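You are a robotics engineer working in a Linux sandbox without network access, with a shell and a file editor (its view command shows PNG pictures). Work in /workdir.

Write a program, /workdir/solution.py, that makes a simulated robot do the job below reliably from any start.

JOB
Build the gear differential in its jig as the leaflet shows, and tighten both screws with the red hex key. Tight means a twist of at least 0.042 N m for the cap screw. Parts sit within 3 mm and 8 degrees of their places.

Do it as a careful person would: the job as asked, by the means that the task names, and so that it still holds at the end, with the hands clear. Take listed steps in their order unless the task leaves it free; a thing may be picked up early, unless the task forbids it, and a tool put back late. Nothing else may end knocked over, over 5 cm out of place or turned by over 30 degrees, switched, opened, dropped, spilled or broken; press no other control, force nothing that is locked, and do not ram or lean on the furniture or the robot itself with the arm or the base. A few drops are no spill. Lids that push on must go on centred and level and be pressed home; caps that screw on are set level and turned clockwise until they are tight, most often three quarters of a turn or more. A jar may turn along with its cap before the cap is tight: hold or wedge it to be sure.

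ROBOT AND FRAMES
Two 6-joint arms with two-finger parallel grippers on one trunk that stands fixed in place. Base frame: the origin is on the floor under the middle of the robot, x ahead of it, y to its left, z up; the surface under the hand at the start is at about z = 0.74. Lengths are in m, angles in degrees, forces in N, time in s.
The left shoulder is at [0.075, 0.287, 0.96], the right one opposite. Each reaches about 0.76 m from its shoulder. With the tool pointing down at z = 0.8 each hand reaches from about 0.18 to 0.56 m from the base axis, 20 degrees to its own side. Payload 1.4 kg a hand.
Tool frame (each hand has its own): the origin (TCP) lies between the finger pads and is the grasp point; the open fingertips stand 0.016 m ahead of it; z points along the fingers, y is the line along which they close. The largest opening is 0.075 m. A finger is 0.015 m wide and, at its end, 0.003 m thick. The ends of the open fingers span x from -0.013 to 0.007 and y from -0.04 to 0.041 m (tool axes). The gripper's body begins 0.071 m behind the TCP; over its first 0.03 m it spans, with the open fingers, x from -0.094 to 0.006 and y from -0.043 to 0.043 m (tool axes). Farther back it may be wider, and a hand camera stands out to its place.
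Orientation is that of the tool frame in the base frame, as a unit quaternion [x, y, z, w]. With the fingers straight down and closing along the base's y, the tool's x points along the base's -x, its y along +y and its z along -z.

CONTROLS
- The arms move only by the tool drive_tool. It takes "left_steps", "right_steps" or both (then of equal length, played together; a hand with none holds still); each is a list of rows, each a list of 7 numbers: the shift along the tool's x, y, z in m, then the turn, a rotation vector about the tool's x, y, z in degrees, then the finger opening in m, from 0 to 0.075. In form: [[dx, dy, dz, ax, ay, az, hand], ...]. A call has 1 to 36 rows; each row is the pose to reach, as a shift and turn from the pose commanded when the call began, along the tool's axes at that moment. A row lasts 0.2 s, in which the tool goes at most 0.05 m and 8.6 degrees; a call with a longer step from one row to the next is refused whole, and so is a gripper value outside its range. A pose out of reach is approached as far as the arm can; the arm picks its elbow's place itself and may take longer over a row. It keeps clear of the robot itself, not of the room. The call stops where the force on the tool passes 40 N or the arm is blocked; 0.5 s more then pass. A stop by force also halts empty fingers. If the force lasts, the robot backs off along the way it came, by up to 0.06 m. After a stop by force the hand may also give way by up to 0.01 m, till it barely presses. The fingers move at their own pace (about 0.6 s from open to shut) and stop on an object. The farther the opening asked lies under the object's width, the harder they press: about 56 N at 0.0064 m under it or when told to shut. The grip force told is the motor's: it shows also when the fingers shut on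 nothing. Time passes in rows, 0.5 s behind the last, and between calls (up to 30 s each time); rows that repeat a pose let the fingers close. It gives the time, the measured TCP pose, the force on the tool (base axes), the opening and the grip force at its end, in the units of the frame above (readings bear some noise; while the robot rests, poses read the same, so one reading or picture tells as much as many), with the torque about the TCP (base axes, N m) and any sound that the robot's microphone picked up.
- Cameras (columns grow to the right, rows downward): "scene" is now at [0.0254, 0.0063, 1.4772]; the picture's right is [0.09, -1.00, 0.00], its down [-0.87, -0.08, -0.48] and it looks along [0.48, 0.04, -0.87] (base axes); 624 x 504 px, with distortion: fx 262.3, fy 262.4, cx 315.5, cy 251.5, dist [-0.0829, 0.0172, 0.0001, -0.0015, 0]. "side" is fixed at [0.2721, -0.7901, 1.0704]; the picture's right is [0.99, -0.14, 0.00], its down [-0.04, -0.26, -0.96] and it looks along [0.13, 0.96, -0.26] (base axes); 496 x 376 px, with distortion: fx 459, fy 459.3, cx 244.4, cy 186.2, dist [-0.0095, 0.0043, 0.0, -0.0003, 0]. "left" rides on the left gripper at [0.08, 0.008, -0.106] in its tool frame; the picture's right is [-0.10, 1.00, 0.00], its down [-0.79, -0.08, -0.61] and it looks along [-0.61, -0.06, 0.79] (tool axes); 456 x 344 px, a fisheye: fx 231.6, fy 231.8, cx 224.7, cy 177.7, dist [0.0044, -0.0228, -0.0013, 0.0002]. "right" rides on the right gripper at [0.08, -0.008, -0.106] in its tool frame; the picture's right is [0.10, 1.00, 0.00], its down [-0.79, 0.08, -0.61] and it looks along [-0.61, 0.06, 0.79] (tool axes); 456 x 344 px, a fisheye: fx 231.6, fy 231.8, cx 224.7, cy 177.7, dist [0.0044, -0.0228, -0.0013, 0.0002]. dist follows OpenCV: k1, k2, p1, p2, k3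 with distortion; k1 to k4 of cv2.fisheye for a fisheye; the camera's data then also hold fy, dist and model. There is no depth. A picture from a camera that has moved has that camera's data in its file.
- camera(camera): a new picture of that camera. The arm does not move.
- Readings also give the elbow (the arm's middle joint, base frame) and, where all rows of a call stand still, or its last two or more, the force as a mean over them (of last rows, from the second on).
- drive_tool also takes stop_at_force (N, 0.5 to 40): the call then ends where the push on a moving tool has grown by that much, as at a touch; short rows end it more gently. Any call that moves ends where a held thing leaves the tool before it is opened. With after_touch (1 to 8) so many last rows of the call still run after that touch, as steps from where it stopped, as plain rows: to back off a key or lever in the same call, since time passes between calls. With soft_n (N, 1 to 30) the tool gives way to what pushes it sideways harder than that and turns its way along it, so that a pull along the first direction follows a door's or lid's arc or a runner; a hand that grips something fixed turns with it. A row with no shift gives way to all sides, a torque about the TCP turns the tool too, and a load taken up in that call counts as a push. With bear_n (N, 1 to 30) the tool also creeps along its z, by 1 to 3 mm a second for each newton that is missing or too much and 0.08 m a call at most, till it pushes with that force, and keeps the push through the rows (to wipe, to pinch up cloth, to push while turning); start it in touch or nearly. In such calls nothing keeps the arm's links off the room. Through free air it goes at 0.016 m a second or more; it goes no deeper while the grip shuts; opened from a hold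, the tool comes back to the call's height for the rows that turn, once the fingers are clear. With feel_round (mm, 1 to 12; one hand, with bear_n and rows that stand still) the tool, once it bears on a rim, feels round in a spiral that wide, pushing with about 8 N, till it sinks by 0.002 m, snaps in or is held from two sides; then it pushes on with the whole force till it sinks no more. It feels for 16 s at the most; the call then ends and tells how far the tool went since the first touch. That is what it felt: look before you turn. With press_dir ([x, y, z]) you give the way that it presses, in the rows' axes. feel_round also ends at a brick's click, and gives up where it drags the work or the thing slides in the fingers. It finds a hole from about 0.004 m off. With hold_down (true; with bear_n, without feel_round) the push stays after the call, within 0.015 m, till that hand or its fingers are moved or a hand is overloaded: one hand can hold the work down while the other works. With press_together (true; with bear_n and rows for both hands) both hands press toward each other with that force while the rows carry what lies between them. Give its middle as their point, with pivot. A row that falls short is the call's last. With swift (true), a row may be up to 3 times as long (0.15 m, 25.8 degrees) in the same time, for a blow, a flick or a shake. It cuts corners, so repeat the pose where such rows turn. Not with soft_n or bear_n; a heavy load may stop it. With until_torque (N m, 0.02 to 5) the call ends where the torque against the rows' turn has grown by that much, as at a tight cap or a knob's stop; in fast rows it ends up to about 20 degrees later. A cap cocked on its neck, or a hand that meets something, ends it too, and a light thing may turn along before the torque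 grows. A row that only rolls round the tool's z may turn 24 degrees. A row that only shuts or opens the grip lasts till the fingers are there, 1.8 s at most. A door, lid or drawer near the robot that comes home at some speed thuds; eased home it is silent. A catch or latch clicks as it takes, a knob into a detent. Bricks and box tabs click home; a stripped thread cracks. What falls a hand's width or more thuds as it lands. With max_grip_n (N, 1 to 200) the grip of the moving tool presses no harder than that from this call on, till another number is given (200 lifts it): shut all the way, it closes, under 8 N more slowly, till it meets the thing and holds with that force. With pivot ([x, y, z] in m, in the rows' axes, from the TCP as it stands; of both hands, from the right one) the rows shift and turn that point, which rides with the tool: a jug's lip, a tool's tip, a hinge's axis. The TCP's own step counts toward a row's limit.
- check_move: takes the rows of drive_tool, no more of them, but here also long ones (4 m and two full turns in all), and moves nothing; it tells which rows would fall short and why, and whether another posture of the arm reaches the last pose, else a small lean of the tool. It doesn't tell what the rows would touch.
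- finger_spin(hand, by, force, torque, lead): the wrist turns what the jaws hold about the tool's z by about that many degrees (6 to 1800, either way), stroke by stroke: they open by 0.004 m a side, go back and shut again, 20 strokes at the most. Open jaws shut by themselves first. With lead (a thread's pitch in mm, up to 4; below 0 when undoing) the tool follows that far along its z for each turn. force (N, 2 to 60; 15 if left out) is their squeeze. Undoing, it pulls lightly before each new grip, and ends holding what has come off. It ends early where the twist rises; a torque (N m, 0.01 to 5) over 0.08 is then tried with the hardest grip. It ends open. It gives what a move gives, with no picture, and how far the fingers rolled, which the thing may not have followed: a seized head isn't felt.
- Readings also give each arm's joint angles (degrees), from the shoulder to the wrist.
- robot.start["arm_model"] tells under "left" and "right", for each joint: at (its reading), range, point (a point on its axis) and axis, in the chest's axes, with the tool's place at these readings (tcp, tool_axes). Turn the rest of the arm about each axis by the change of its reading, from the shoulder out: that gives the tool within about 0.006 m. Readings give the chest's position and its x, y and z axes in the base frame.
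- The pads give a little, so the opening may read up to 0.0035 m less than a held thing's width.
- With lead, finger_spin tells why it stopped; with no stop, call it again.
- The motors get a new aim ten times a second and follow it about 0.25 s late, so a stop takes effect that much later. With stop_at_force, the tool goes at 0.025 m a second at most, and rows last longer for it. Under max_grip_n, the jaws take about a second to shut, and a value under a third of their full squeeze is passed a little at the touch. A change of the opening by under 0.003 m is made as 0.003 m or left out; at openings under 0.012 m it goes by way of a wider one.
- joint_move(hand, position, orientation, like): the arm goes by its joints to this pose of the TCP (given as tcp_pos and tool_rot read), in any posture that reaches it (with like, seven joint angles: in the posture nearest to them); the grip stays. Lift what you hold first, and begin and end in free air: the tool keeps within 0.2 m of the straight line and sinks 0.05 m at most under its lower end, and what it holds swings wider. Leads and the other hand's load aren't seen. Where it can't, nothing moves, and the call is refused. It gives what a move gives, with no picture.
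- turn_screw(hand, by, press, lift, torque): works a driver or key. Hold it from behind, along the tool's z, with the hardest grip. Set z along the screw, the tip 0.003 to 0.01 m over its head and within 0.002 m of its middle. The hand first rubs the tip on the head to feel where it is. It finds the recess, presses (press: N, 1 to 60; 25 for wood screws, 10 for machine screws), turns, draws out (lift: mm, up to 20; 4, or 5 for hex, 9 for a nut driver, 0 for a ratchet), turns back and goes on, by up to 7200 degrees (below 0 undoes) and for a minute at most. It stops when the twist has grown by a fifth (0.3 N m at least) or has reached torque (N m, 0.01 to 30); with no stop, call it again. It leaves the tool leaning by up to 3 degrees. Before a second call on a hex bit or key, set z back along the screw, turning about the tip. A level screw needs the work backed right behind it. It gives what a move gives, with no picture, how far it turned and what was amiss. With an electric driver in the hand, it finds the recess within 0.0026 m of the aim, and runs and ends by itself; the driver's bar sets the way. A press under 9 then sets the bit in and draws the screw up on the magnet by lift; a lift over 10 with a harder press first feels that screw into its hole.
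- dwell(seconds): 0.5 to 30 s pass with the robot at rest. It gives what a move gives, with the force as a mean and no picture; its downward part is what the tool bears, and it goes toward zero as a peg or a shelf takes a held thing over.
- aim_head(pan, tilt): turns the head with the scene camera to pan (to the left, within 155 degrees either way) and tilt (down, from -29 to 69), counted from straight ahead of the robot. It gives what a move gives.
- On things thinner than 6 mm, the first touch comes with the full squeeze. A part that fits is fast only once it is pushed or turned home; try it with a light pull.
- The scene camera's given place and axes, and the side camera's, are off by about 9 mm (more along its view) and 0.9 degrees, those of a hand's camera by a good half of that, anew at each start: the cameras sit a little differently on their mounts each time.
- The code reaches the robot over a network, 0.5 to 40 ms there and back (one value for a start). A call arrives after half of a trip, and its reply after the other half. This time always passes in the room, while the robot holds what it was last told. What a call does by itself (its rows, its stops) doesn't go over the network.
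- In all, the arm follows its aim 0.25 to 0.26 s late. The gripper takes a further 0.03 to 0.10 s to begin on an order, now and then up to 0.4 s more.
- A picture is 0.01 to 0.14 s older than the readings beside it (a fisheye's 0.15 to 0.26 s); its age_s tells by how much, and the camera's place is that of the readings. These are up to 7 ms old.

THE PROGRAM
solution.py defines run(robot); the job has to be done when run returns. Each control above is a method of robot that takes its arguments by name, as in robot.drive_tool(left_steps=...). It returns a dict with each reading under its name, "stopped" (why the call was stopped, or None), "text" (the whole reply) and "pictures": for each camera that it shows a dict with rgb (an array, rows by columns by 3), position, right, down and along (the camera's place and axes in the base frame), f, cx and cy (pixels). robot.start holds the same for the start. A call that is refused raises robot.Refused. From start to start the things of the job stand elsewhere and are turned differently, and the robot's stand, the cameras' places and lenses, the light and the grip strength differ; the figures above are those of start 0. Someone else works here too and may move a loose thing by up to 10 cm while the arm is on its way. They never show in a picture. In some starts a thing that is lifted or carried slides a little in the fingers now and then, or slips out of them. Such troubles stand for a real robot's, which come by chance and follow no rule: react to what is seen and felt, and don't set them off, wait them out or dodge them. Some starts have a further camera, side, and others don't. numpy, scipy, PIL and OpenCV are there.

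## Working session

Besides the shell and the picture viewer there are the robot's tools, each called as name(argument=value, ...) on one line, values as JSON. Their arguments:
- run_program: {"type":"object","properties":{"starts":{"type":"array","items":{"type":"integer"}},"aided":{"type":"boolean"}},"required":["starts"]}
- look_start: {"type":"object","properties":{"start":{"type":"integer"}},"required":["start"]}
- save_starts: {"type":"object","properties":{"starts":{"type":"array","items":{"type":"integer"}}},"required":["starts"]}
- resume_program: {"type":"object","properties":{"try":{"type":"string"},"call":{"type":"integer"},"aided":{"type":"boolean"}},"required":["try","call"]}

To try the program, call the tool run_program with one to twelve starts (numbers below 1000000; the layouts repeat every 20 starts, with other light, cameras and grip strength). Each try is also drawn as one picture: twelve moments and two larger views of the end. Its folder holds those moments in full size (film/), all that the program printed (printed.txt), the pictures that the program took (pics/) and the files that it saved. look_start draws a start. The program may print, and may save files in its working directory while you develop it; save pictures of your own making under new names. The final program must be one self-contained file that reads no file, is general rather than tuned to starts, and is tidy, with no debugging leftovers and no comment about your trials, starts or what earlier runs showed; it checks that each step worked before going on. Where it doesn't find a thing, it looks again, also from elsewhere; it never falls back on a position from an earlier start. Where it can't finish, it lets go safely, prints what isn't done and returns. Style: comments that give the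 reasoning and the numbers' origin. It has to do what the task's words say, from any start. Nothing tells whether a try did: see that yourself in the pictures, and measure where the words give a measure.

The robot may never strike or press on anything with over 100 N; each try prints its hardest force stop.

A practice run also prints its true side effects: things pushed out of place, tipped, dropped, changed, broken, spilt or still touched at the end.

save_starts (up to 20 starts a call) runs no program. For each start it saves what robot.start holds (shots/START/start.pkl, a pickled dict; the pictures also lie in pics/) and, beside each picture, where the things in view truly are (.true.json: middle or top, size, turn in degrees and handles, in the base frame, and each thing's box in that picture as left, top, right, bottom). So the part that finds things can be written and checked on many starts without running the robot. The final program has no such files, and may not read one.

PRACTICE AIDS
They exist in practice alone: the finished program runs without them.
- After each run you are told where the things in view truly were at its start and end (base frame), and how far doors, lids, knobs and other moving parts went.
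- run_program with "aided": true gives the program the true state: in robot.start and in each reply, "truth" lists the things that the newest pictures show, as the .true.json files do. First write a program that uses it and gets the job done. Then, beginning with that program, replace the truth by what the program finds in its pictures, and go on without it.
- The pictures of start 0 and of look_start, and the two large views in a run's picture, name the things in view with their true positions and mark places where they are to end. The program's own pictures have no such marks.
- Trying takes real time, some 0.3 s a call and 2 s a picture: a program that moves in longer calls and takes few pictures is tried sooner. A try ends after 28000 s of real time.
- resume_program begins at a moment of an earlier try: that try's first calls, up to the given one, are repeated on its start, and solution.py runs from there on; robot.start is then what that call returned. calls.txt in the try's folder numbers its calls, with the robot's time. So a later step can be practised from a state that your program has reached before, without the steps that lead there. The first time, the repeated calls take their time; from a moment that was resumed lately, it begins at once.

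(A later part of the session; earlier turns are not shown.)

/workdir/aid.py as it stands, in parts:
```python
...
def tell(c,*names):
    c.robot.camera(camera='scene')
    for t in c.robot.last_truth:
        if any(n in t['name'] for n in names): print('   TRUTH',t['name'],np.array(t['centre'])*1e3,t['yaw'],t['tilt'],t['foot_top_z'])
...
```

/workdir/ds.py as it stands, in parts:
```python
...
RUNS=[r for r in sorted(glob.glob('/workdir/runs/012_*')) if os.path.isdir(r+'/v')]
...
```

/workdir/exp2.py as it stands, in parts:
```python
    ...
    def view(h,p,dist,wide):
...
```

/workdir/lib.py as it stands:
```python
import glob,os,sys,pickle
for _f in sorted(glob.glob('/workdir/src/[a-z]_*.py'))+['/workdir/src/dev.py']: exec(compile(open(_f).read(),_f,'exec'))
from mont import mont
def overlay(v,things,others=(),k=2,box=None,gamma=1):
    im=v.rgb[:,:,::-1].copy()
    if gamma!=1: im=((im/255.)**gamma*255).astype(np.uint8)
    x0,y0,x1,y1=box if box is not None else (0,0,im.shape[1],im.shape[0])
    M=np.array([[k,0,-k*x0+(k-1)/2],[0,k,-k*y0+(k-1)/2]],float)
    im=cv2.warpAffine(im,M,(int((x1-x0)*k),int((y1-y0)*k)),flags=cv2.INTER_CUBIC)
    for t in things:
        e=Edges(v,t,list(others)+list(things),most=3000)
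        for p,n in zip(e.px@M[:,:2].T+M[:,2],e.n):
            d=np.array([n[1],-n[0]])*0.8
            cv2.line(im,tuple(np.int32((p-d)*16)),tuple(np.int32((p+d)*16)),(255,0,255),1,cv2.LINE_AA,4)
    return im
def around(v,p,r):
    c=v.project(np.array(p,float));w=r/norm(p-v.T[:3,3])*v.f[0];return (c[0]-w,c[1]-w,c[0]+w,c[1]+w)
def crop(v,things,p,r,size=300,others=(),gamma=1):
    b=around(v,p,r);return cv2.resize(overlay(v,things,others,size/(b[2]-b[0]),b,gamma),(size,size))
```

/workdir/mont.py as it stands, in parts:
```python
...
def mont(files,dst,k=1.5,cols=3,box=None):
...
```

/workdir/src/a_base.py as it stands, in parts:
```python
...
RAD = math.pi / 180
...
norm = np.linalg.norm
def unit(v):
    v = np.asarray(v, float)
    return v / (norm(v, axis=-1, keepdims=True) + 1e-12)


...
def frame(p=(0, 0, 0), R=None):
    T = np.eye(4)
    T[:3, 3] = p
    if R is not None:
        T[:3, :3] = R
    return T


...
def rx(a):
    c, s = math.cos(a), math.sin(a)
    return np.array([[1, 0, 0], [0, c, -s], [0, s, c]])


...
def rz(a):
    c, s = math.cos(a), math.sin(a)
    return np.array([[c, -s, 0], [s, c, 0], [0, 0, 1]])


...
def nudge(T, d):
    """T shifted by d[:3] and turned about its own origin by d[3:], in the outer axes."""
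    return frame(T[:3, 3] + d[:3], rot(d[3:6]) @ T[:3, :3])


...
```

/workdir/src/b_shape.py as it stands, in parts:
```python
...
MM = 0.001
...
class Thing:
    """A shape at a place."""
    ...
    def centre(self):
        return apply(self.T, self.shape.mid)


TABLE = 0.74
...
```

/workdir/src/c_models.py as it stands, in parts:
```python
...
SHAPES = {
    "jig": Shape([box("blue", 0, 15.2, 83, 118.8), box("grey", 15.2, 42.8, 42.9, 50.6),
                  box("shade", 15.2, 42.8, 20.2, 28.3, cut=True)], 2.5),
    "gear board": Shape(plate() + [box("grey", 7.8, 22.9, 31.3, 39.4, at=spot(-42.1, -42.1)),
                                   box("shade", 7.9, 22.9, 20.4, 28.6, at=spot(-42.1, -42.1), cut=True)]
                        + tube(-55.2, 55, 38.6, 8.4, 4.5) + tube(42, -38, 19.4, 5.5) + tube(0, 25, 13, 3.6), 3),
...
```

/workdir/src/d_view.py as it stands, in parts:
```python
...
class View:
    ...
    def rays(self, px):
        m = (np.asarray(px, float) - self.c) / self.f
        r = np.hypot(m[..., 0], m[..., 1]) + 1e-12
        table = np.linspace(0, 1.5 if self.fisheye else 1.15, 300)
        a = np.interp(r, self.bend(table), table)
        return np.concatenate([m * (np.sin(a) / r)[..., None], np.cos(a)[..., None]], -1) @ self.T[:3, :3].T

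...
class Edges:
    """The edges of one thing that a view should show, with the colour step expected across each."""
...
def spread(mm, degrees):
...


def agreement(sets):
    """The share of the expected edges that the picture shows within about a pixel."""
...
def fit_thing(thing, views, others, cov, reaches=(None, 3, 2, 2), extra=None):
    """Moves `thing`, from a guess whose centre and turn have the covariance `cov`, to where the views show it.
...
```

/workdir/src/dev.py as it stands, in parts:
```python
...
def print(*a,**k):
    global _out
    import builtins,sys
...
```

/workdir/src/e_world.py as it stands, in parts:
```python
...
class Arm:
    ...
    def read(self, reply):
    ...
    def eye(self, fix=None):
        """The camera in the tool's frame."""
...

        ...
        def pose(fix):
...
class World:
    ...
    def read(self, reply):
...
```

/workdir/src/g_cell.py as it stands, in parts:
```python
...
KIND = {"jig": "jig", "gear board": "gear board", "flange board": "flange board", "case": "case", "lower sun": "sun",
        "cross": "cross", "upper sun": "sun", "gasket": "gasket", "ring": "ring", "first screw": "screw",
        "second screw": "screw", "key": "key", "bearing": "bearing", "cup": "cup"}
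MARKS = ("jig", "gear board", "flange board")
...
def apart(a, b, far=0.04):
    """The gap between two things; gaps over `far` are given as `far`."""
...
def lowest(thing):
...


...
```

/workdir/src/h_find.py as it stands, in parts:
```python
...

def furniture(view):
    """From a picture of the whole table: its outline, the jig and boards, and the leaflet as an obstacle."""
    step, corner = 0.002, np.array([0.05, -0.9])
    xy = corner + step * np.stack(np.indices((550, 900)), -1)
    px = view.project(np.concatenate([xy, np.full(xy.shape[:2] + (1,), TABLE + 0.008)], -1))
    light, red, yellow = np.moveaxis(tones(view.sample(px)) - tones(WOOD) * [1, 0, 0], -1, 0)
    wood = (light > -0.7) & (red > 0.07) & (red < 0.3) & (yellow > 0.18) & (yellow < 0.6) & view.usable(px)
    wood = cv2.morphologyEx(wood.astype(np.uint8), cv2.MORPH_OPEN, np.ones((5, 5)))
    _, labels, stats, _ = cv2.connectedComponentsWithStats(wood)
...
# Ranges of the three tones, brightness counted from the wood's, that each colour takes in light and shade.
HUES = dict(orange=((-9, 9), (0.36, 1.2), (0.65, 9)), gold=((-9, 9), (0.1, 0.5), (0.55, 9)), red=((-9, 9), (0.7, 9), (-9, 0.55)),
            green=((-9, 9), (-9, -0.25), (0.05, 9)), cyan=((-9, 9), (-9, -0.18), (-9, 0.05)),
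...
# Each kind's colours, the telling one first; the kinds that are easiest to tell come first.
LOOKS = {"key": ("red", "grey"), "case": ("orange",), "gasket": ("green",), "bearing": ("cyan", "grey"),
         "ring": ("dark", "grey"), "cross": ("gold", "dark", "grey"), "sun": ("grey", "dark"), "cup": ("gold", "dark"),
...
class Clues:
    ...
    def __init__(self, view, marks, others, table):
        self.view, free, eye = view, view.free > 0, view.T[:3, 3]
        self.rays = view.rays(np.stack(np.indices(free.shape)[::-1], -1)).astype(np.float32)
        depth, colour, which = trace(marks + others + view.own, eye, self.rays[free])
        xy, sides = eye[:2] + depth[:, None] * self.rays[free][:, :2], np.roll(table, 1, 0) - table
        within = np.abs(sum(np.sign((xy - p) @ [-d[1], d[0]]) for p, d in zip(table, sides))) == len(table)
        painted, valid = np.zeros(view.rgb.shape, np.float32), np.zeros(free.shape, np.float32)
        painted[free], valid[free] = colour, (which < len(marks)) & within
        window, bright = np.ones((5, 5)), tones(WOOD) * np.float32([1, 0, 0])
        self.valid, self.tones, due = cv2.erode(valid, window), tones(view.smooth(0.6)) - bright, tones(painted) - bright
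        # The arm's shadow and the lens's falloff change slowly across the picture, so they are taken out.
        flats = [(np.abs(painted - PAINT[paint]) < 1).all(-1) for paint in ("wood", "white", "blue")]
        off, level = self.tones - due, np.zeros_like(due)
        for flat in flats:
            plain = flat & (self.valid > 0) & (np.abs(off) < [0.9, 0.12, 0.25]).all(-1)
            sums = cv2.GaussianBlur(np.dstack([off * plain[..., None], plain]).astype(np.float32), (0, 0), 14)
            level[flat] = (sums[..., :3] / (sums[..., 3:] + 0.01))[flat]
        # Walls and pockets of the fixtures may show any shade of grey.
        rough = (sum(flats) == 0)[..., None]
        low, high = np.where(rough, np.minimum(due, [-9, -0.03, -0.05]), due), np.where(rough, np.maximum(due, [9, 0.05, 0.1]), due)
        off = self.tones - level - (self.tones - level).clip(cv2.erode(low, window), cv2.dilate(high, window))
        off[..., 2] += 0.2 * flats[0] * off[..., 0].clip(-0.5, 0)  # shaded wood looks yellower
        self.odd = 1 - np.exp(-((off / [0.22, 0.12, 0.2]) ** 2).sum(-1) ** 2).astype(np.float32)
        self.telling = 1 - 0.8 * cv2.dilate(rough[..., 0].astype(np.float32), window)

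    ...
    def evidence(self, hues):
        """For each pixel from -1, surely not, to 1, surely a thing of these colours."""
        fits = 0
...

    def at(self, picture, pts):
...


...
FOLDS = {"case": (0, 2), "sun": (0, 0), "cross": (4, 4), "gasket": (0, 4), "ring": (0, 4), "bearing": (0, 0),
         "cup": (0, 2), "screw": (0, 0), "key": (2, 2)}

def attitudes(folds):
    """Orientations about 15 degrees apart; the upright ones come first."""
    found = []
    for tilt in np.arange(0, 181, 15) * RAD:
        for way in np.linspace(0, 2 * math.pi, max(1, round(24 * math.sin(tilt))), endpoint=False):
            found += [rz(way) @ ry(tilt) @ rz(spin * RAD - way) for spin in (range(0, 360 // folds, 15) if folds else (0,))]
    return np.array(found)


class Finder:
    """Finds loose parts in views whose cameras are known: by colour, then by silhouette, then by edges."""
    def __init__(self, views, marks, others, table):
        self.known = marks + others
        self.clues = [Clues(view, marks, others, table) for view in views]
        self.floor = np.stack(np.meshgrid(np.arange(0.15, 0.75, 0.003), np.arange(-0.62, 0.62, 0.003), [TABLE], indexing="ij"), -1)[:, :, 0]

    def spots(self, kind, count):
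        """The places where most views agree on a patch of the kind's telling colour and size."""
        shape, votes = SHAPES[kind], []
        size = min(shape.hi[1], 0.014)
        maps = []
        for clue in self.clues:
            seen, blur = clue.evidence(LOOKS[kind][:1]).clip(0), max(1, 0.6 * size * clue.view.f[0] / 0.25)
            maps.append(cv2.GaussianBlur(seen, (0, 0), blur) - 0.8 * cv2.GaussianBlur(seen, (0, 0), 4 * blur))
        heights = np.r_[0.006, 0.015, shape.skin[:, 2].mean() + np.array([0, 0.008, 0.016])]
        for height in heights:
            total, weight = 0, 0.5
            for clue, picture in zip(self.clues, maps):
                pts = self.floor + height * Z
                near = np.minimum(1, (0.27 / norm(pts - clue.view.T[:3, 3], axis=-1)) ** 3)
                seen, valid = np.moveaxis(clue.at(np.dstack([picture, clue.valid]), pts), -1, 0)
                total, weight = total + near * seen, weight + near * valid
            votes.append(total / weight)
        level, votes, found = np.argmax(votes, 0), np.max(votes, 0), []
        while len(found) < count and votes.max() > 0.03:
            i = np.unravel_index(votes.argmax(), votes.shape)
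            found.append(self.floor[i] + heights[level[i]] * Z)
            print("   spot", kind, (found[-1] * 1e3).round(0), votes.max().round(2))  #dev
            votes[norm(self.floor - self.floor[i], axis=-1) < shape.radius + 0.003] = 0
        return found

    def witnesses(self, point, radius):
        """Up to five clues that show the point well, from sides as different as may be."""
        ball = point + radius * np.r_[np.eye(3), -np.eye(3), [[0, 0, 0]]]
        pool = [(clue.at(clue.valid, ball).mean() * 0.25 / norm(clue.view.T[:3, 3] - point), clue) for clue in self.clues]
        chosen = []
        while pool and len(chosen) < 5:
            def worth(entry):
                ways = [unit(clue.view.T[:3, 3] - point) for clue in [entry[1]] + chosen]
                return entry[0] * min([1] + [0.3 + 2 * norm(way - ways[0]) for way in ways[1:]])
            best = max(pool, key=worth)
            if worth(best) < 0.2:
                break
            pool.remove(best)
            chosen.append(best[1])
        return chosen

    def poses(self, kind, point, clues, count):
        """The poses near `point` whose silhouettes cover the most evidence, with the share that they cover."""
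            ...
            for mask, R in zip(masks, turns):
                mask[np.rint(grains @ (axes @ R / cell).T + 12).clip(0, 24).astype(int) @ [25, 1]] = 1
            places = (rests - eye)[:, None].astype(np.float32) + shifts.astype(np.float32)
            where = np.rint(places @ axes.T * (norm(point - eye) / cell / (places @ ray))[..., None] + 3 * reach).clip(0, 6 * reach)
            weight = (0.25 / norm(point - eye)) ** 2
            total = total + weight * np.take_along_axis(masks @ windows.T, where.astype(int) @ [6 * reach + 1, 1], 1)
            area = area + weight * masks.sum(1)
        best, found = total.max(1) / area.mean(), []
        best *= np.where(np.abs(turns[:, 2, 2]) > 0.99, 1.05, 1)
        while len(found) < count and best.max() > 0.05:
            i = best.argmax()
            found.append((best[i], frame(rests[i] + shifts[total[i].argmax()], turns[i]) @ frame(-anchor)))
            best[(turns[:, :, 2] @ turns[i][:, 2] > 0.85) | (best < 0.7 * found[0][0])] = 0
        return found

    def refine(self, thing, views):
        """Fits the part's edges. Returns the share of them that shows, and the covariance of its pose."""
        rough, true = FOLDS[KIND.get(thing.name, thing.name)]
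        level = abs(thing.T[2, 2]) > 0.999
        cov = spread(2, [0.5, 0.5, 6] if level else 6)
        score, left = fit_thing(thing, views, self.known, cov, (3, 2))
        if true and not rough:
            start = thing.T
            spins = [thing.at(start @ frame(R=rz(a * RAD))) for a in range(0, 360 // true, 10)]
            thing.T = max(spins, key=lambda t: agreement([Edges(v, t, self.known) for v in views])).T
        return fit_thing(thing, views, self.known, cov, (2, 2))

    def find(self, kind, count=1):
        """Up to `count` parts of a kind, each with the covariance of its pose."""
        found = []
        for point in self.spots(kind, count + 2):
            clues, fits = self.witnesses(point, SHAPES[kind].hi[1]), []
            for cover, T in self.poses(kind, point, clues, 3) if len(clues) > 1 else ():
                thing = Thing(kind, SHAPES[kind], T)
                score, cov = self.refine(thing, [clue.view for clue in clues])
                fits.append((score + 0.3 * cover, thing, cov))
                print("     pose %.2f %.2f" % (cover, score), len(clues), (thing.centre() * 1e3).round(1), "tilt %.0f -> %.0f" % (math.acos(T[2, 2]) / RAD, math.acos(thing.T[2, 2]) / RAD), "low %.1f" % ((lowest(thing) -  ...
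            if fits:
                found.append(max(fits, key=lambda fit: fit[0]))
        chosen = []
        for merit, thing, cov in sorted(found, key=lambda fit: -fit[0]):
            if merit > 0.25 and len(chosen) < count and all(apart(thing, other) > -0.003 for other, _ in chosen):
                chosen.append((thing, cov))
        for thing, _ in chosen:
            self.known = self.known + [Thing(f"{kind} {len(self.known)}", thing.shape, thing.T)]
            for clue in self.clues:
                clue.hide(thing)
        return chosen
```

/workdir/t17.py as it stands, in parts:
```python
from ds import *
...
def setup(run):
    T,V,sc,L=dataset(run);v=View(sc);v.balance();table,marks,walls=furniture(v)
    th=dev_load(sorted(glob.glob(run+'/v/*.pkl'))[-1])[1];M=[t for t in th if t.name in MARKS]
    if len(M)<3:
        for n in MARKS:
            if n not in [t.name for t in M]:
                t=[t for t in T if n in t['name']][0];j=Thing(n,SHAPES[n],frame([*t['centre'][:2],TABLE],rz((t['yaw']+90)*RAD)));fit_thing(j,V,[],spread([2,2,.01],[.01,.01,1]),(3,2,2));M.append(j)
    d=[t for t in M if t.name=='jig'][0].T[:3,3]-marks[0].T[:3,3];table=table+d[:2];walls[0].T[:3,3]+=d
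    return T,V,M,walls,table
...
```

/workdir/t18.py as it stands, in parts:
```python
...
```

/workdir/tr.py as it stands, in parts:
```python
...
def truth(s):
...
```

View /workdir/view/a.png

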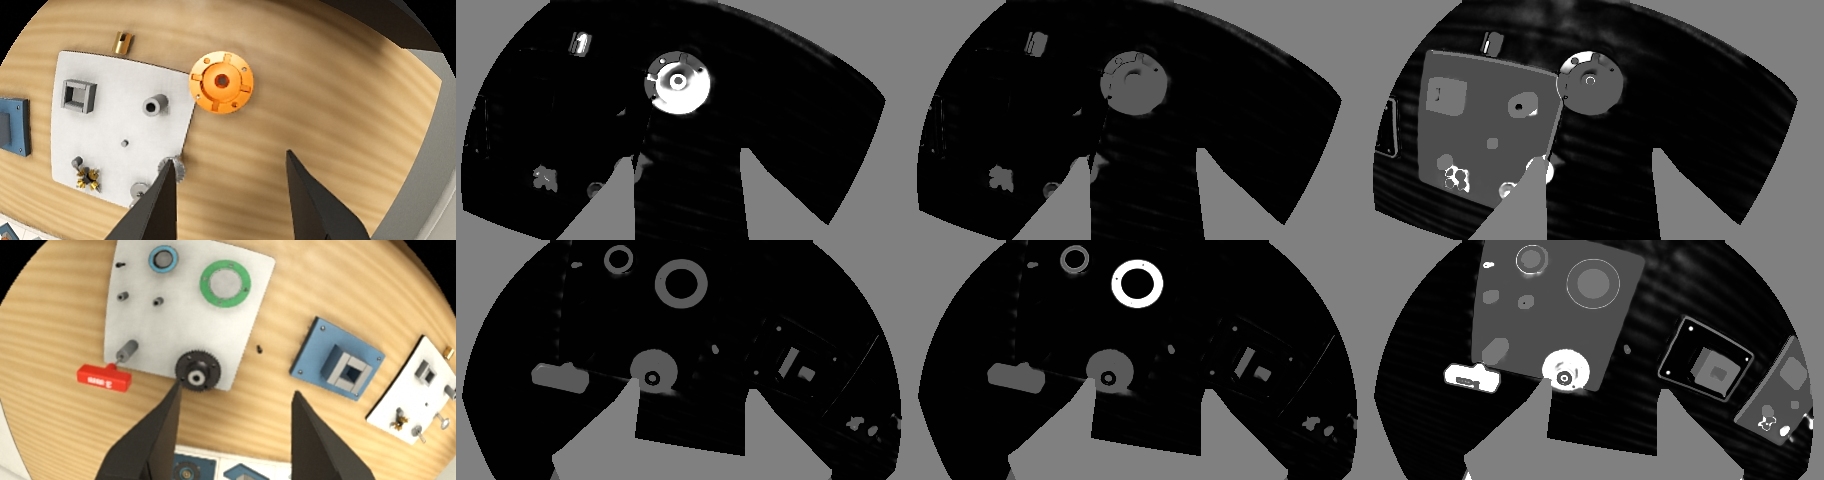

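```bash
cd /workdir && python3 - <<'E'
s=open('src/h_find.py').read()
s=s.replace('"case": ("orange",)','"case": ("orange", "gold")').replace('gold=((-9, 9), (0.1, 0.5), (0.55, 9))','gold=((-9, 9), (0.1, 0.5), (0.5, 9))')
s=s.replace('''        low, high = np.where(rough, np.minimum(due, [-9, -0.03, -0.05]), due), np.where(rough, np.maximum(due, [9, 0.05, 0.1]), due)
''','''        low, high = np.where(rough, np.minimum(due, [-9, -0.03, -0.05]), due), np.where(rough, np.maximum(due, [9, 0.05, 0.1]), due)
        low[free] -= (rough[free] & (which == 0)[:, None]) * 0.4  # the jig's take on its blue
''')
s=s.replace('''        self.floor = np.stack(np.meshgrid(np.arange(0.15, 0.75, 0.003), np.arange(-0.62, 0.62, 0.003), [TABLE], indexing="ij"), -1)[:, :, 0]
''','''        axes = np.arange(0.15, 0.75, 0.003), np.arange(-0.62, 0.62, 0.003), [TABLE]
        self.floor = np.stack(np.meshgrid(*axes, indexing="ij"), -1)[:, :, 0]
        self.open = within(table, self.floor[..., :2], 0.01)
''')
s=s.replace('''        xy, sides = eye[:2] + depth[:, None] * self.rays[free][:, :2], np.roll(table, 1, 0) - table
        within = np.abs(sum(np.sign((xy - p) @ [-d[1], d[0]]) for p, d in zip(table, sides))) == len(table)
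''','''        xy = eye[:2] + depth[:, None] * self.rays[free][:, :2]
''').replace('(which < len(marks)) & within','(which < len(marks)) & within(table, xy, 0.012)')
s=s.replace('''def furniture(view):''','''def within(polygon, xy, margin):
    """Whether points lie inside a convex polygon by at least the margin."""
    inward = unit(np.roll(polygon, 1, 0) - polygon)[:, ::-1] * [1, -1]
    inward *= np.sign((polygon.mean(0) - polygon[0]) @ inward[0])
    return np.all([(xy - p) @ n > margin for p, n in zip(polygon, inward)], 0)


def furniture(view):''')
s=s.replace('''            votes.append(total / weight)
''','''            votes.append(total / weight * self.open)
''')
s=s.replace('''        while len(found) < count and best.max() > 0.05:
            i = best.argmax()
            found.append((best[i], frame(rests[i] + shifts[total[i].argmax()], turns[i]) @ frame(-anchor)))
            best[(turns[:, :, 2] @ turns[i][:, 2] > 0.85) | (best < 0.7 * found[0][0])] = 0
        return found
''','''        best[best < max(0.03, 0.6 * best.max())] = 0
        while len(found) < count and best.max() > 0:
            # Most parts stand upright, so that is tried first.
            i = (best + (turns[:, 2, 2] > 0.999) * (best > 0)).argmax()
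            found.append((best[i], frame(rests[i] + shifts[total[i].argmax()], turns[i]) @ frame(-anchor)))
            ways = turns[:, :, 2] @ turns[i][:, 2]
            best[(np.abs(ways) if kind in REVERSIBLE else ways) > 0.9] = 0
        return found
''').replace('''        best *= np.where(np.abs(turns[:, 2, 2]) > 0.99, 1.05, 1)
''','')
s=s.replace('''

def attitudes(''','''REVERSIBLE = ("cross", "gasket")


def attitudes(''')
i=s.index('    def refine(');j=s.index('        chosen = []\n        for merit')
s=s[:i]+'''    def refine(self, thing, views):
        """Fits a part's edges. Returns the share of them that shows, and the covariance of its pose."""
        rough, true = FOLDS[KIND.get(thing.name, thing.name)]
        fit_thing(thing, views, self.known, spread(2, 6), (3, 2))
        if true and not rough:
            spins = [thing.at(thing.T @ frame(R=rz(a * RAD))) for a in range(0, 360 // true, 6)]
            thing.T = max(spins, key=lambda t: agreement([Edges(view, t, self.known) for view in views[:3]])).T
        score, cov = fit_thing(thing, views, self.known, spread(2, 5), (3, 2, 2))
        # A part that stands level is known better than pictures can tell.
        slant = np.cross(thing.T[:3, 2], Z) * np.sign(thing.T[2, 2])
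        if norm(slant) < 8 * RAD:
            level = thing.at(nudge(thing.T @ frame(thing.shape.mid), np.r_[0, 0, 0, slant]) @ frame(-thing.shape.mid))
            fit = fit_thing(level, views, self.known, spread(2, [0.3, 0.3, 3]), (2, 2))
            if fit[0] > score - 0.02 - 0.06 * (1 - norm(slant) / (8 * RAD)):
                thing.T, (score, cov) = level.T, fit
        if KIND.get(thing.name, thing.name) in REVERSIBLE and thing.T[2, 2] < 0:
            thing.T = thing.T @ frame(2 * thing.shape.mid, rx(math.pi))
        return score, cov

    def find(self, kind, count=1):
        """Up to `count` parts of a kind, each with the covariance of its pose."""
        found = []
        for point in self.spots(kind, 2 * count + 2):
            sure = [thing for merit, thing, _ in found if merit > 0.5]
            if len(sure) >= count or any(norm(thing.centre() - point) < thing.shape.radius for thing in sure):
                continue
            clues, fits = self.witnesses(point, SHAPES[kind].hi[1]), []
            for cover, T in self.poses(kind, point, clues, 4) if len(clues) > 1 else ():
                thing = Thing(kind, SHAPES[kind], T)
                score, cov = self.refine(thing, [clue.view for clue in clues])
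                # It has to rest on something, without sinking into anything.
                rest = min([lowest(thing) - TABLE] + [apart(thing, other) for other in self.known])
                fits.append((score + 0.2 * cover - 0.04 * max(0, abs(rest) / MM - 2), thing, cov))
                print("     pose %.2f %.2f -> %.2f" % (cover, score, fits[-1][0]), len(clues), (thing.centre() * 1e3).round(1), "tilt %.0f -> %.0f" % (math.acos(T[2, 2]) / RAD, math.acos(thing.T[2, 2]) / RAD), "rest %.1f" % (rest * 1e3))  #dev
            if fits:
                found.append(max(fits, key=lambda fit: fit[0]))
'''+s[j:]
open('src/h_find.py','w').write(s)
s=open('t17.py').read()
s=s.replace("    d=[t for","    M.sort(key=lambda t:MARKS.index(t.name))\n    d=[t for")
open('t17.py','w').write(s)
E
export OMP_NUM_THREADS=1 OPENBLAS_NUM_THREADS=1; (python3 t18.py 0 1 2 3 4 > /tmp/f1.txt 2>&1 &  python3 t18.py 5 6 7 8 9 > /tmp/f2.txt 2>&1; wait); cat /tmp/f1.txt /tmp/f2.txt | grep -E "RES|Error|line" | grep -E "BAD|MISS|Error|line| case| ring| cross| cup"
```

```text
RES 22 case  | [ 0.  0. -1.] tilt 0/0 yaw 0  3.0s
RES 22 bearing  | [-0.  0.  0.] tilt 180/0 yaw -0 BAD  1.6s
RES 22 ring  | [-0.  0.  0.] tilt 1/0 yaw -0  2.8s
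RES 22 cross  | [-0.  1. -1.] tilt 11/12 yaw 1  4.2s
RES 22 cup  | [-0.  0. -1.] tilt 92/88 yaw 2  1.9s
RES 23 case  | [ 0.  0. -0.] tilt 1/2 yaw 0  3.5s
RES 23 bearing  | [ 0.  0. -0.] tilt 180/0 yaw -0 BAD  1.5s
RES 23 ring  | [ -3.  -2. -13.] tilt 166/12 yaw -1 BAD  3.2s
RES 23 cross  | [-0. -1. -0.] tilt 36/33 yaw 2  3.2s
RES 23 cup  MISSING 2.1s
RES 24 key  | [-6.  1. -2.] tilt 0/0 yaw -2 BAD  6.3s
RES 24 case  | [ 0. -0.  0.] tilt 87/87 yaw 2  5.2s
RES 24 bearing  | [ 1.  1. -0.] tilt 180/0 yaw 0 BAD  2.0s
RES 24 ring  | [ 1.  1. -1.] tilt 15/14 yaw 0  3.5s
RES 24 cross  | [-0. -1. -1.] tilt 0/0 yaw 0  4.9s
RES 24 cup  | [-0. -1. -0.] tilt 88/90 yaw 9  2.0s
RES 26 case  | [ 0. -0. -0.] tilt 87/87 yaw -29  5.5s
RES 26 bearing  | [-0.  1.  0.] tilt 180/0 yaw 0 BAD  2.0s
RES 26 ring  | [-3. -0. -6.] tilt 0/15 yaw 10 BAD  6.5s
RES 26 cross  | [-0. -0. -1.] tilt 0/0 yaw 0  5.7s
RES 26 cup  | [ 1. -1. -0.] tilt 94/90 yaw -1  2.8s
RES 26 screw  | [-112.  215.   -1.] tilt 102/0 yaw -0 BAD MISSING 1.5s
RES 27 case  | [ 0. -0. -1.] tilt 45/45 yaw -0  5.0s
RES 27 bearing  | [-0.  0. -0.] tilt 180/0 yaw 0 BAD  2.3s
RES 27 ring  | [ 0. -0.  0.] tilt 1/0 yaw -0  5.4s
RES 27 cross  | [ 1. -0. -1.] tilt 13/12 yaw 0  4.1s
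RES 27 cup  MISSING 1.6s
RES 27 screw  | [ 1. -0. -4.] tilt 0/0 yaw 0 | [ 10. 384.  -4.] tilt 60/0 yaw 0 BAD  2.3s
RES 29 case  | [-1. -0. -1.] tilt 0/0 yaw 0  3.8s
RES 29 bearing  | [-1. -0. -0.] tilt 180/0 yaw 0 BAD  1.5s
RES 29 ring  | [ -3.  -0. -14.] tilt 168/11 yaw -0 BAD  2.7s
RES 29 cross  | [ 0. -1. -1.] tilt 27/24 yaw -1  4.5s
RES 29 sun  | [-0. -0. -0.] tilt 0/0 yaw -0 | [ -53. -110.   -7.] tilt 151/180 yaw -0 BAD  1.3s
RES 29 cup  | [ 0. -0. -1.] tilt 0/0 yaw 90  2.0s
RES 31 case  | [ 0. -0. -1.] tilt 0/0 yaw 1  3.4s
RES 31 bearing  | [ 0.  1. -0.] tilt 180/0 yaw -0 BAD  1.6s
RES 31 ring  | [ 0.  0. -0.] tilt 15/14 yaw 0  2.3s
RES 31 cross  MISSING 2.1s
RES 31 sun  | [ 1.  0. -1.] tilt 180/180 yaw -0 | [ 4.  2. -2.] tilt 20/0 yaw -0 BAD  2.6s
RES 31 cup  MISSING 0.8s
RES 31 screw  | [  1. 108. -12.] tilt 106/0 yaw -0 BAD | [-66. 476.  -3.] tilt 77/0 yaw 0 BAD  1.8s
RES 32 case  | [ 0. -1.  0.] tilt 1/2 yaw -0  5.1s
RES 32 bearing  | [-0.  1. -0.] tilt 180/0 yaw 0 BAD  1.9s
RES 32 ring  | [ 0.  3. -1.] tilt 12/10 yaw -8  1.8s
RES 32 cross  | [-0. -1. -1.] tilt 25/23 yaw 6  5.5s
RES 32 cup  | [ 1. -1. -2.] tilt 180/0 yaw -56 BAD  2.7s
RES 35 case  | [-2.  0.  2.] tilt 150/87 yaw 51 BAD  8.1s
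RES 35 bearing  | [ 0.  2. -0.] tilt 180/0 yaw 0 BAD  2.4s
RES 35 ring  | [-0.  1.  0.] tilt 1/0 yaw 0  3.6s
RES 35 cross  | [-0. -0. -1.] tilt 23/24 yaw -3  3.8s
RES 35 cup  MISSING 2.1s
RES 37 case  | [-0. -6. -1.] tilt 163/45 yaw 42 BAD  16.4s
RES 37 bearing  | [-0.  1. -0.] tilt 180/0 yaw -0 BAD  2.3s
RES 37 ring  | [-0.  1. -1.] tilt 12/11 yaw 0  5.1s
RES 37 cross  | [-1. -1. -1.] tilt 7/5 yaw 0  4.4s
RES 37 cup  | [-34. 233.  -3.] tilt 28/0 yaw 24 BAD  2.8s
```

```bash
cd /workdir && cat > sel.py <<'E'
import sys,re
L=open('/tmp/f1.txt').read().split('\n')+open('/tmp/f2.txt').read().split('\n');buf=[]
for l in L:
    if l.startswith('RES'):
        if any(l.startswith('RES '+a.replace(':',' ')) for a in sys.argv[1:]): print('\n'.join(buf+[l]))
        buf=[]
    elif l.startswith('   '): buf.append(l)
E
python3 sel.py 23:cup 26:ring 26:screw 27:cup 29:sun 31:cross 35:case 37:case; python3 - <<'E'
from tr import truth
for s in(3,6,7,9,11,15,17):
    print(s,[(t['name'][-5:],[round(x*1e3) for x in t['centre']],t['tilt']) for t in truth(s) if any(k in t['name'] for k in('cup','screw','sun','cross','case','ring g'))])
E
```

```text
   spot cup [372. 160. 767.] 0.18
   spot cup [387. 148. 746.] 0.05
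   spot cup [ 453. -173.  759.] 0.05
   spot cup [294.  79. 767.] 0.03
RES 23 cup  MISSING 2.1s
   spot ring [435. 229. 755.] 1.16
   spot ring [555. -62. 746.] 0.68
   spot ring [528. -86. 763.] 0.31
   spot ring [414. 355. 755.] 0.21
     pose 0.05 0.23 -> 0.13 4 [432.7 213.8 770.4] tilt 45 -> 50 rest -4.7
     pose 0.05 0.29 -> 0.19 4 [422.3 208.6 759.4] tilt 135 -> 132 rest -4.7
     pose 0.05 0.28 -> 0.18 4 [423.7 207.  760.8] tilt 120 -> 124 rest -4.8
     pose 0.04 0.26 -> 0.18 4 [425.9 213.4 765. ] tilt 90 -> 95 rest -4.3
     pose 1.03 0.40 -> 0.60 5 [551.6 -64.3 752.3] tilt 0 -> 0 rest -1.9
     pose 0.97 0.40 -> 0.35 5 [548.4 -64.4 743.6] tilt 180 -> 172 rest -8.1
     pose 0.88 0.31 -> 0.38 5 [543.1 -68.7 748. ] tilt 150 -> 164 rest -4.7
     pose 0.86 0.30 -> 0.40 5 [544.9 -71.3 759.7] tilt 30 -> 14 rest -3.8
RES 26 ring  | [-3. -0. -6.] tilt 0/15 yaw 10 BAD  6.5s
   spot screw [423. 232. 752.] 0.98
   spot screw [438. 232. 752.] 0.46
   spot screw [240. -95. 755.] 0.44
   spot screw [444. 481. 752.] 0.44
   spot screw [249. -80. 768.] 0.43
   spot screw [240. -56. 752.] 0.4
     pose 0.69 0.37 -> 0.51 3 [432.9 232.6 749.6] tilt 75 -> 75 rest 0.0
     pose 0.66 0.40 -> 0.53 3 [432.8 232.2 747.7] tilt 105 -> 102 rest -0.2
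     pose 0.64 0.40 -> 0.53 3 [432.9 232.3 748. ] tilt 90 -> 94 rest -0.6
     pose 0.63 0.18 -> 0.24 3 [436.  232.3 747.1] tilt 120 -> 121 rest -3.6
RES 26 screw  | [-112.  215.   -1.] tilt 102/0 yaw -0 BAD MISSING 1.5s
   spot cup [ 171. -383.  746.] 0.21
   spot cup [321. 217. 767.] 0.2
   spot cup [ 174. -401.  751.] 0.14
   spot cup [171. 412. 746.] 0.11
RES 27 cup  MISSING 1.6s
   spot sun [471. 256. 746.] 0.69
   spot sun [429. 457. 776.] 0.62
   spot sun [519. 367. 755.] 0.33
   spot sun [429. 484. 746.] 0.29
   spot sun [432. 262. 755.] 0.28
   spot sun [429. -83. 755.] 0.27
     pose 0.20 0.33 -> 0.26 2 [466.2 263.7 760.4] tilt 0 -> 0 rest -4.7
     pose 0.25 0.54 -> 0.52 2 [462.1 253.  759.9] tilt 150 -> 151 rest -3.9
     pose 0.25 0.52 -> 0.50 2 [461.7 250.8 756.9] tilt 135 -> 132 rest -3.8
     pose 0.25 0.48 -> 0.42 2 [462.6 248.  754.4] tilt 90 -> 84 rest -4.6
     pose 0.54 0.71 -> 0.82 4 [428.7 458.5 758.8] tilt 0 -> 0 rest -0.2
     pose 0.54 0.72 -> 0.82 4 [428.7 458.6 758.7] tilt 30 -> 0 rest -0.3
     pose 0.53 0.37 -> 0.11 4 [426.6 452.5 780.1] tilt 150 -> 149 rest 11.0
     pose 0.51 0.28 -> -0.05 4 [432.6 452.7 781.8] tilt 150 -> 148 rest 12.7
RES 29 sun  | [-0. -0. -0.] tilt 0/0 yaw -0 | [ -53. -110.   -7.] tilt 151/180 yaw -0 BAD  1.3s
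   spot cross [162. 343. 756.] 0.37
   spot cross [162. 202. 748.] 0.26
   spot cross [159. 373. 746.] 0.19
   spot cross [324.  73. 740.] 0.18
RES 31 cross  MISSING 2.1s
   spot case [210. 217. 772.] 0.52
   spot case [201. 181. 764.] 0.36
   spot case [237. 190. 755.] 0.09
   spot case [186. 247. 746.] 0.04
     pose 0.60 0.18 -> 0.30 2 [206.4 202.9 762.3] tilt 0 -> 0 rest 0.3
     pose 0.61 0.32 -> 0.39 2 [210.6 201.2 767.9] tilt 135 -> 141 rest -3.1
     pose 0.61 0.21 -> 0.33 2 [208.4 204.4 769.3] tilt 60 -> 61 rest 2.0
     pose 0.61 0.34 -> 0.30 2 [210.1 202.3 768. ] tilt 180 -> 180 rest 6.0
     pose 0.68 0.23 -> 0.26 2 [210.6 201.2 757.5] tilt 0 -> 0 rest -4.5
     pose 0.71 0.34 -> 0.32 2 [210.1 202.2 767.9] tilt 180 -> 180 rest 5.9
     pose 0.71 0.27 -> 0.26 2 [211.4 198.3 761.7] tilt 60 -> 63 rest -5.8
     pose 0.70 0.27 -> 0.41 2 [212.  202.2 767.5] tilt 150 -> 150 rest -0.1
     pose 0.60 0.19 -> 0.16 3 [216.9 200.5 756.1] tilt 0 -> 0 rest -5.9
     pose 0.61 0.18 -> 0.13 3 [218.9 208.1 777.5] tilt 135 -> 131 rest 6.4
     pose 0.61 0.22 -> 0.07 3 [216.7 205.9 776. ] tilt 60 -> 60 rest 8.9
     pose 0.61 0.23 -> 0.28 3 [219.2 201.3 762.7] tilt 45 -> 44 rest -4.0
RES 35 case  | [-2.  0.  2.] tilt 150/87 yaw 51 BAD  8.1s
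   spot case [240. 166. 780.] 0.7
   spot case [243. 127. 746.] 0.29
   spot case [207. 148. 746.] 0.16
   spot case [231. 202. 780.] 0.09
     pose 0.48 0.25 -> 0.13 5 [238.2 161.1 756.8] tilt 0 -> 9 rest -7.3
     pose 0.50 0.25 -> 0.30 5 [240.  162.8 764.1] tilt 90 -> 86 rest -3.3
     pose 0.49 0.28 -> 0.22 5 [239.7 154.9 763.9] tilt 90 -> 103 rest -6.0
     pose 0.49 0.23 -> 0.04 5 [238.1 162.2 756.9] tilt 30 -> 25 rest -9.3
     pose 0.38 0.18 -> 0.24 5 [240.5 144.4 764.5] tilt 0 -> 0 rest 2.4
     pose 0.45 0.32 -> 0.41 5 [238.6 154.4 763.2] tilt 180 -> 163 rest -1.1
     pose 0.42 0.23 -> 0.30 5 [236.7 148.9 769.5] tilt 90 -> 91 rest 2.3
     pose 0.42 0.20 -> 0.28 5 [241.2 143.5 765.9] tilt 75 -> 74 rest -2.2
     pose 0.46 0.14 -> 0.24 3 [226.3 165.9 764. ] tilt 0 -> 0 rest 1.9
     pose 0.51 0.16 -> 0.20 3 [228.8 162.4 762.6] tilt 45 -> 40 rest -3.6
     pose 0.50 0.19 -> 0.28 3 [231.5 162.1 765.1] tilt 90 -> 86 rest -2.3
     pose 0.48 0.13 -> 0.22 3 [227.8 161.3 768.8] tilt 165 -> 163 rest 2.2
     pose 0.34 0.19 -> -0.18 3 [241.1 180.8 786.3] tilt 90 -> 91 rest 13.0
     pose 0.33 0.24 -> -0.03 3 [239.8 182.3 785.4] tilt 90 -> 93 rest 10.3
     pose 0.31 0.21 -> -0.14 3 [236.7 178.3 788. ] tilt 105 -> 107 rest 12.2
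     pose 0.31 0.18 -> -0.29 3 [235.9 181.1 789.9] tilt 105 -> 105 rest 15.4
RES 37 case  | [-0. -6. -1.] tilt 163/45 yaw 42 BAD  16.4s
3 [(' case', [300, 126, 770], 2), (' gear', [355, 226, 767], 0), ('cross', [421, 83, 755], 33), (' gear', [416, 230, 767], 180), (' gear', [461, -141, 756], 12), ('e cup', [373, 162, 759], 0), ('screw', [421, -343, 749], 0), ('screw', [285, -352, 749], 0)]
6 [(' case', [421, 207, 766], 87), (' gear', [435, 484, 759], 0), ('cross', [414, 356, 755], 0), (' gear', [500, 377, 767], 180), (' gear', [555, -64, 758], 15), ('e cup', [518, 431, 748], 90), ('screw', [545, 16, 749], 0), ('screw', [417, -171, 757], 0)]
7 [(' case', [239, 197, 764], 45), (' gear', [373, 369, 759], 0), ('cross', [395, 163, 757], 12), (' gear', [410, 285, 767], 180), (' gear', [459, -157, 758], 0), ('e cup', [319, 217, 759], 0), ('screw', [246, -165, 749], 0), ('screw', [323, -339, 749], 0)]
9 [(' case', [451, 243, 770], 0), (' gear', [429, 459, 759], 0), ('cross', [546, 288, 751], 24), (' gear', [515, 363, 767], 180), (' gear', [553, -8, 756], 11), ('e cup', [501, 434, 751], 0), ('screw', [407, -187, 757], 0)]
11 [(' case', [302, 193, 770], 0), (' gear', [311, 279, 759], 0), ('cross', [386, 173, 755], 0), (' gear', [410, 235, 767], 180), (' gear', [459, -165, 757], 14), ('e cup', [323, 72, 748], 90)]
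15 [(' case', [214, 202, 766], 87), (' gear', [325, 289, 749], 71), ('cross', [425, 82, 751], 24), (' gear', [410, 235, 767], 180), (' gear', [431, -164, 758], 0), ('e cup', [386, 195, 759], 0)]
17 [(' case', [239, 160, 764], 45), (' gear', [281, 382, 759], 0), ('cross', [460, 183, 749], 5), (' gear', [410, 285, 767], 180), (' gear', [383, -86, 756], 11), ('e cup', [322, 148, 759], 0), ('screw', [376, -313, 749], 0)]
```

```bash
cd /workdir && cat > t20.py <<'E'
from t17 import *
TN={'key':'red hex key','case':'differential case','gasket':'gasket','bearing':'hub bearing','ring':'ring gear','cross':'planet cross','sun':'sun gear','cup':'drive cup','screw':'cap screw'}
ims=[]
for a in sys.argv[1:]:
    s,kind,*k=a.split(':');run=[r for r in RUNS if r.endswith(s)][0];T,V,M,walls,table=setup(run);F=Finder(V,M,walls,table)
    t=[t for t in T if t['name']==TN[kind]][int(k[0]) if k else 0];p=np.array(t['centre']);cl=F.witnesses(p,SHAPES[kind].hi[1]);row=[]
    for c in cl:
        b=around(c.view,p,SHAPES[kind].radius*1.4+.003);k=150/(b[2]-b[0]);Mx=np.array([[k,0,-k*b[0]],[0,k,-k*b[1]]])
        row+=[cv2.warpAffine(c.view.rgb[:,:,::-1],Mx,(150,150),flags=cv2.INTER_CUBIC),np.dstack([cv2.warpAffine((128+127*c.evidence(LOOKS[kind])).astype(np.uint8),Mx,(150,150),borderValue=128)]*3)]
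    ims+=row+[np.zeros((150,150,3),np.uint8)]*(10-len(row))
mont(ims,'view/a.png',1,10)
E
python3 t20.py 37:case 35:case 26:ring 31:cross 23:cup 32:cup 26:screw:0 >/dev/null
```

```text
(no output)
```

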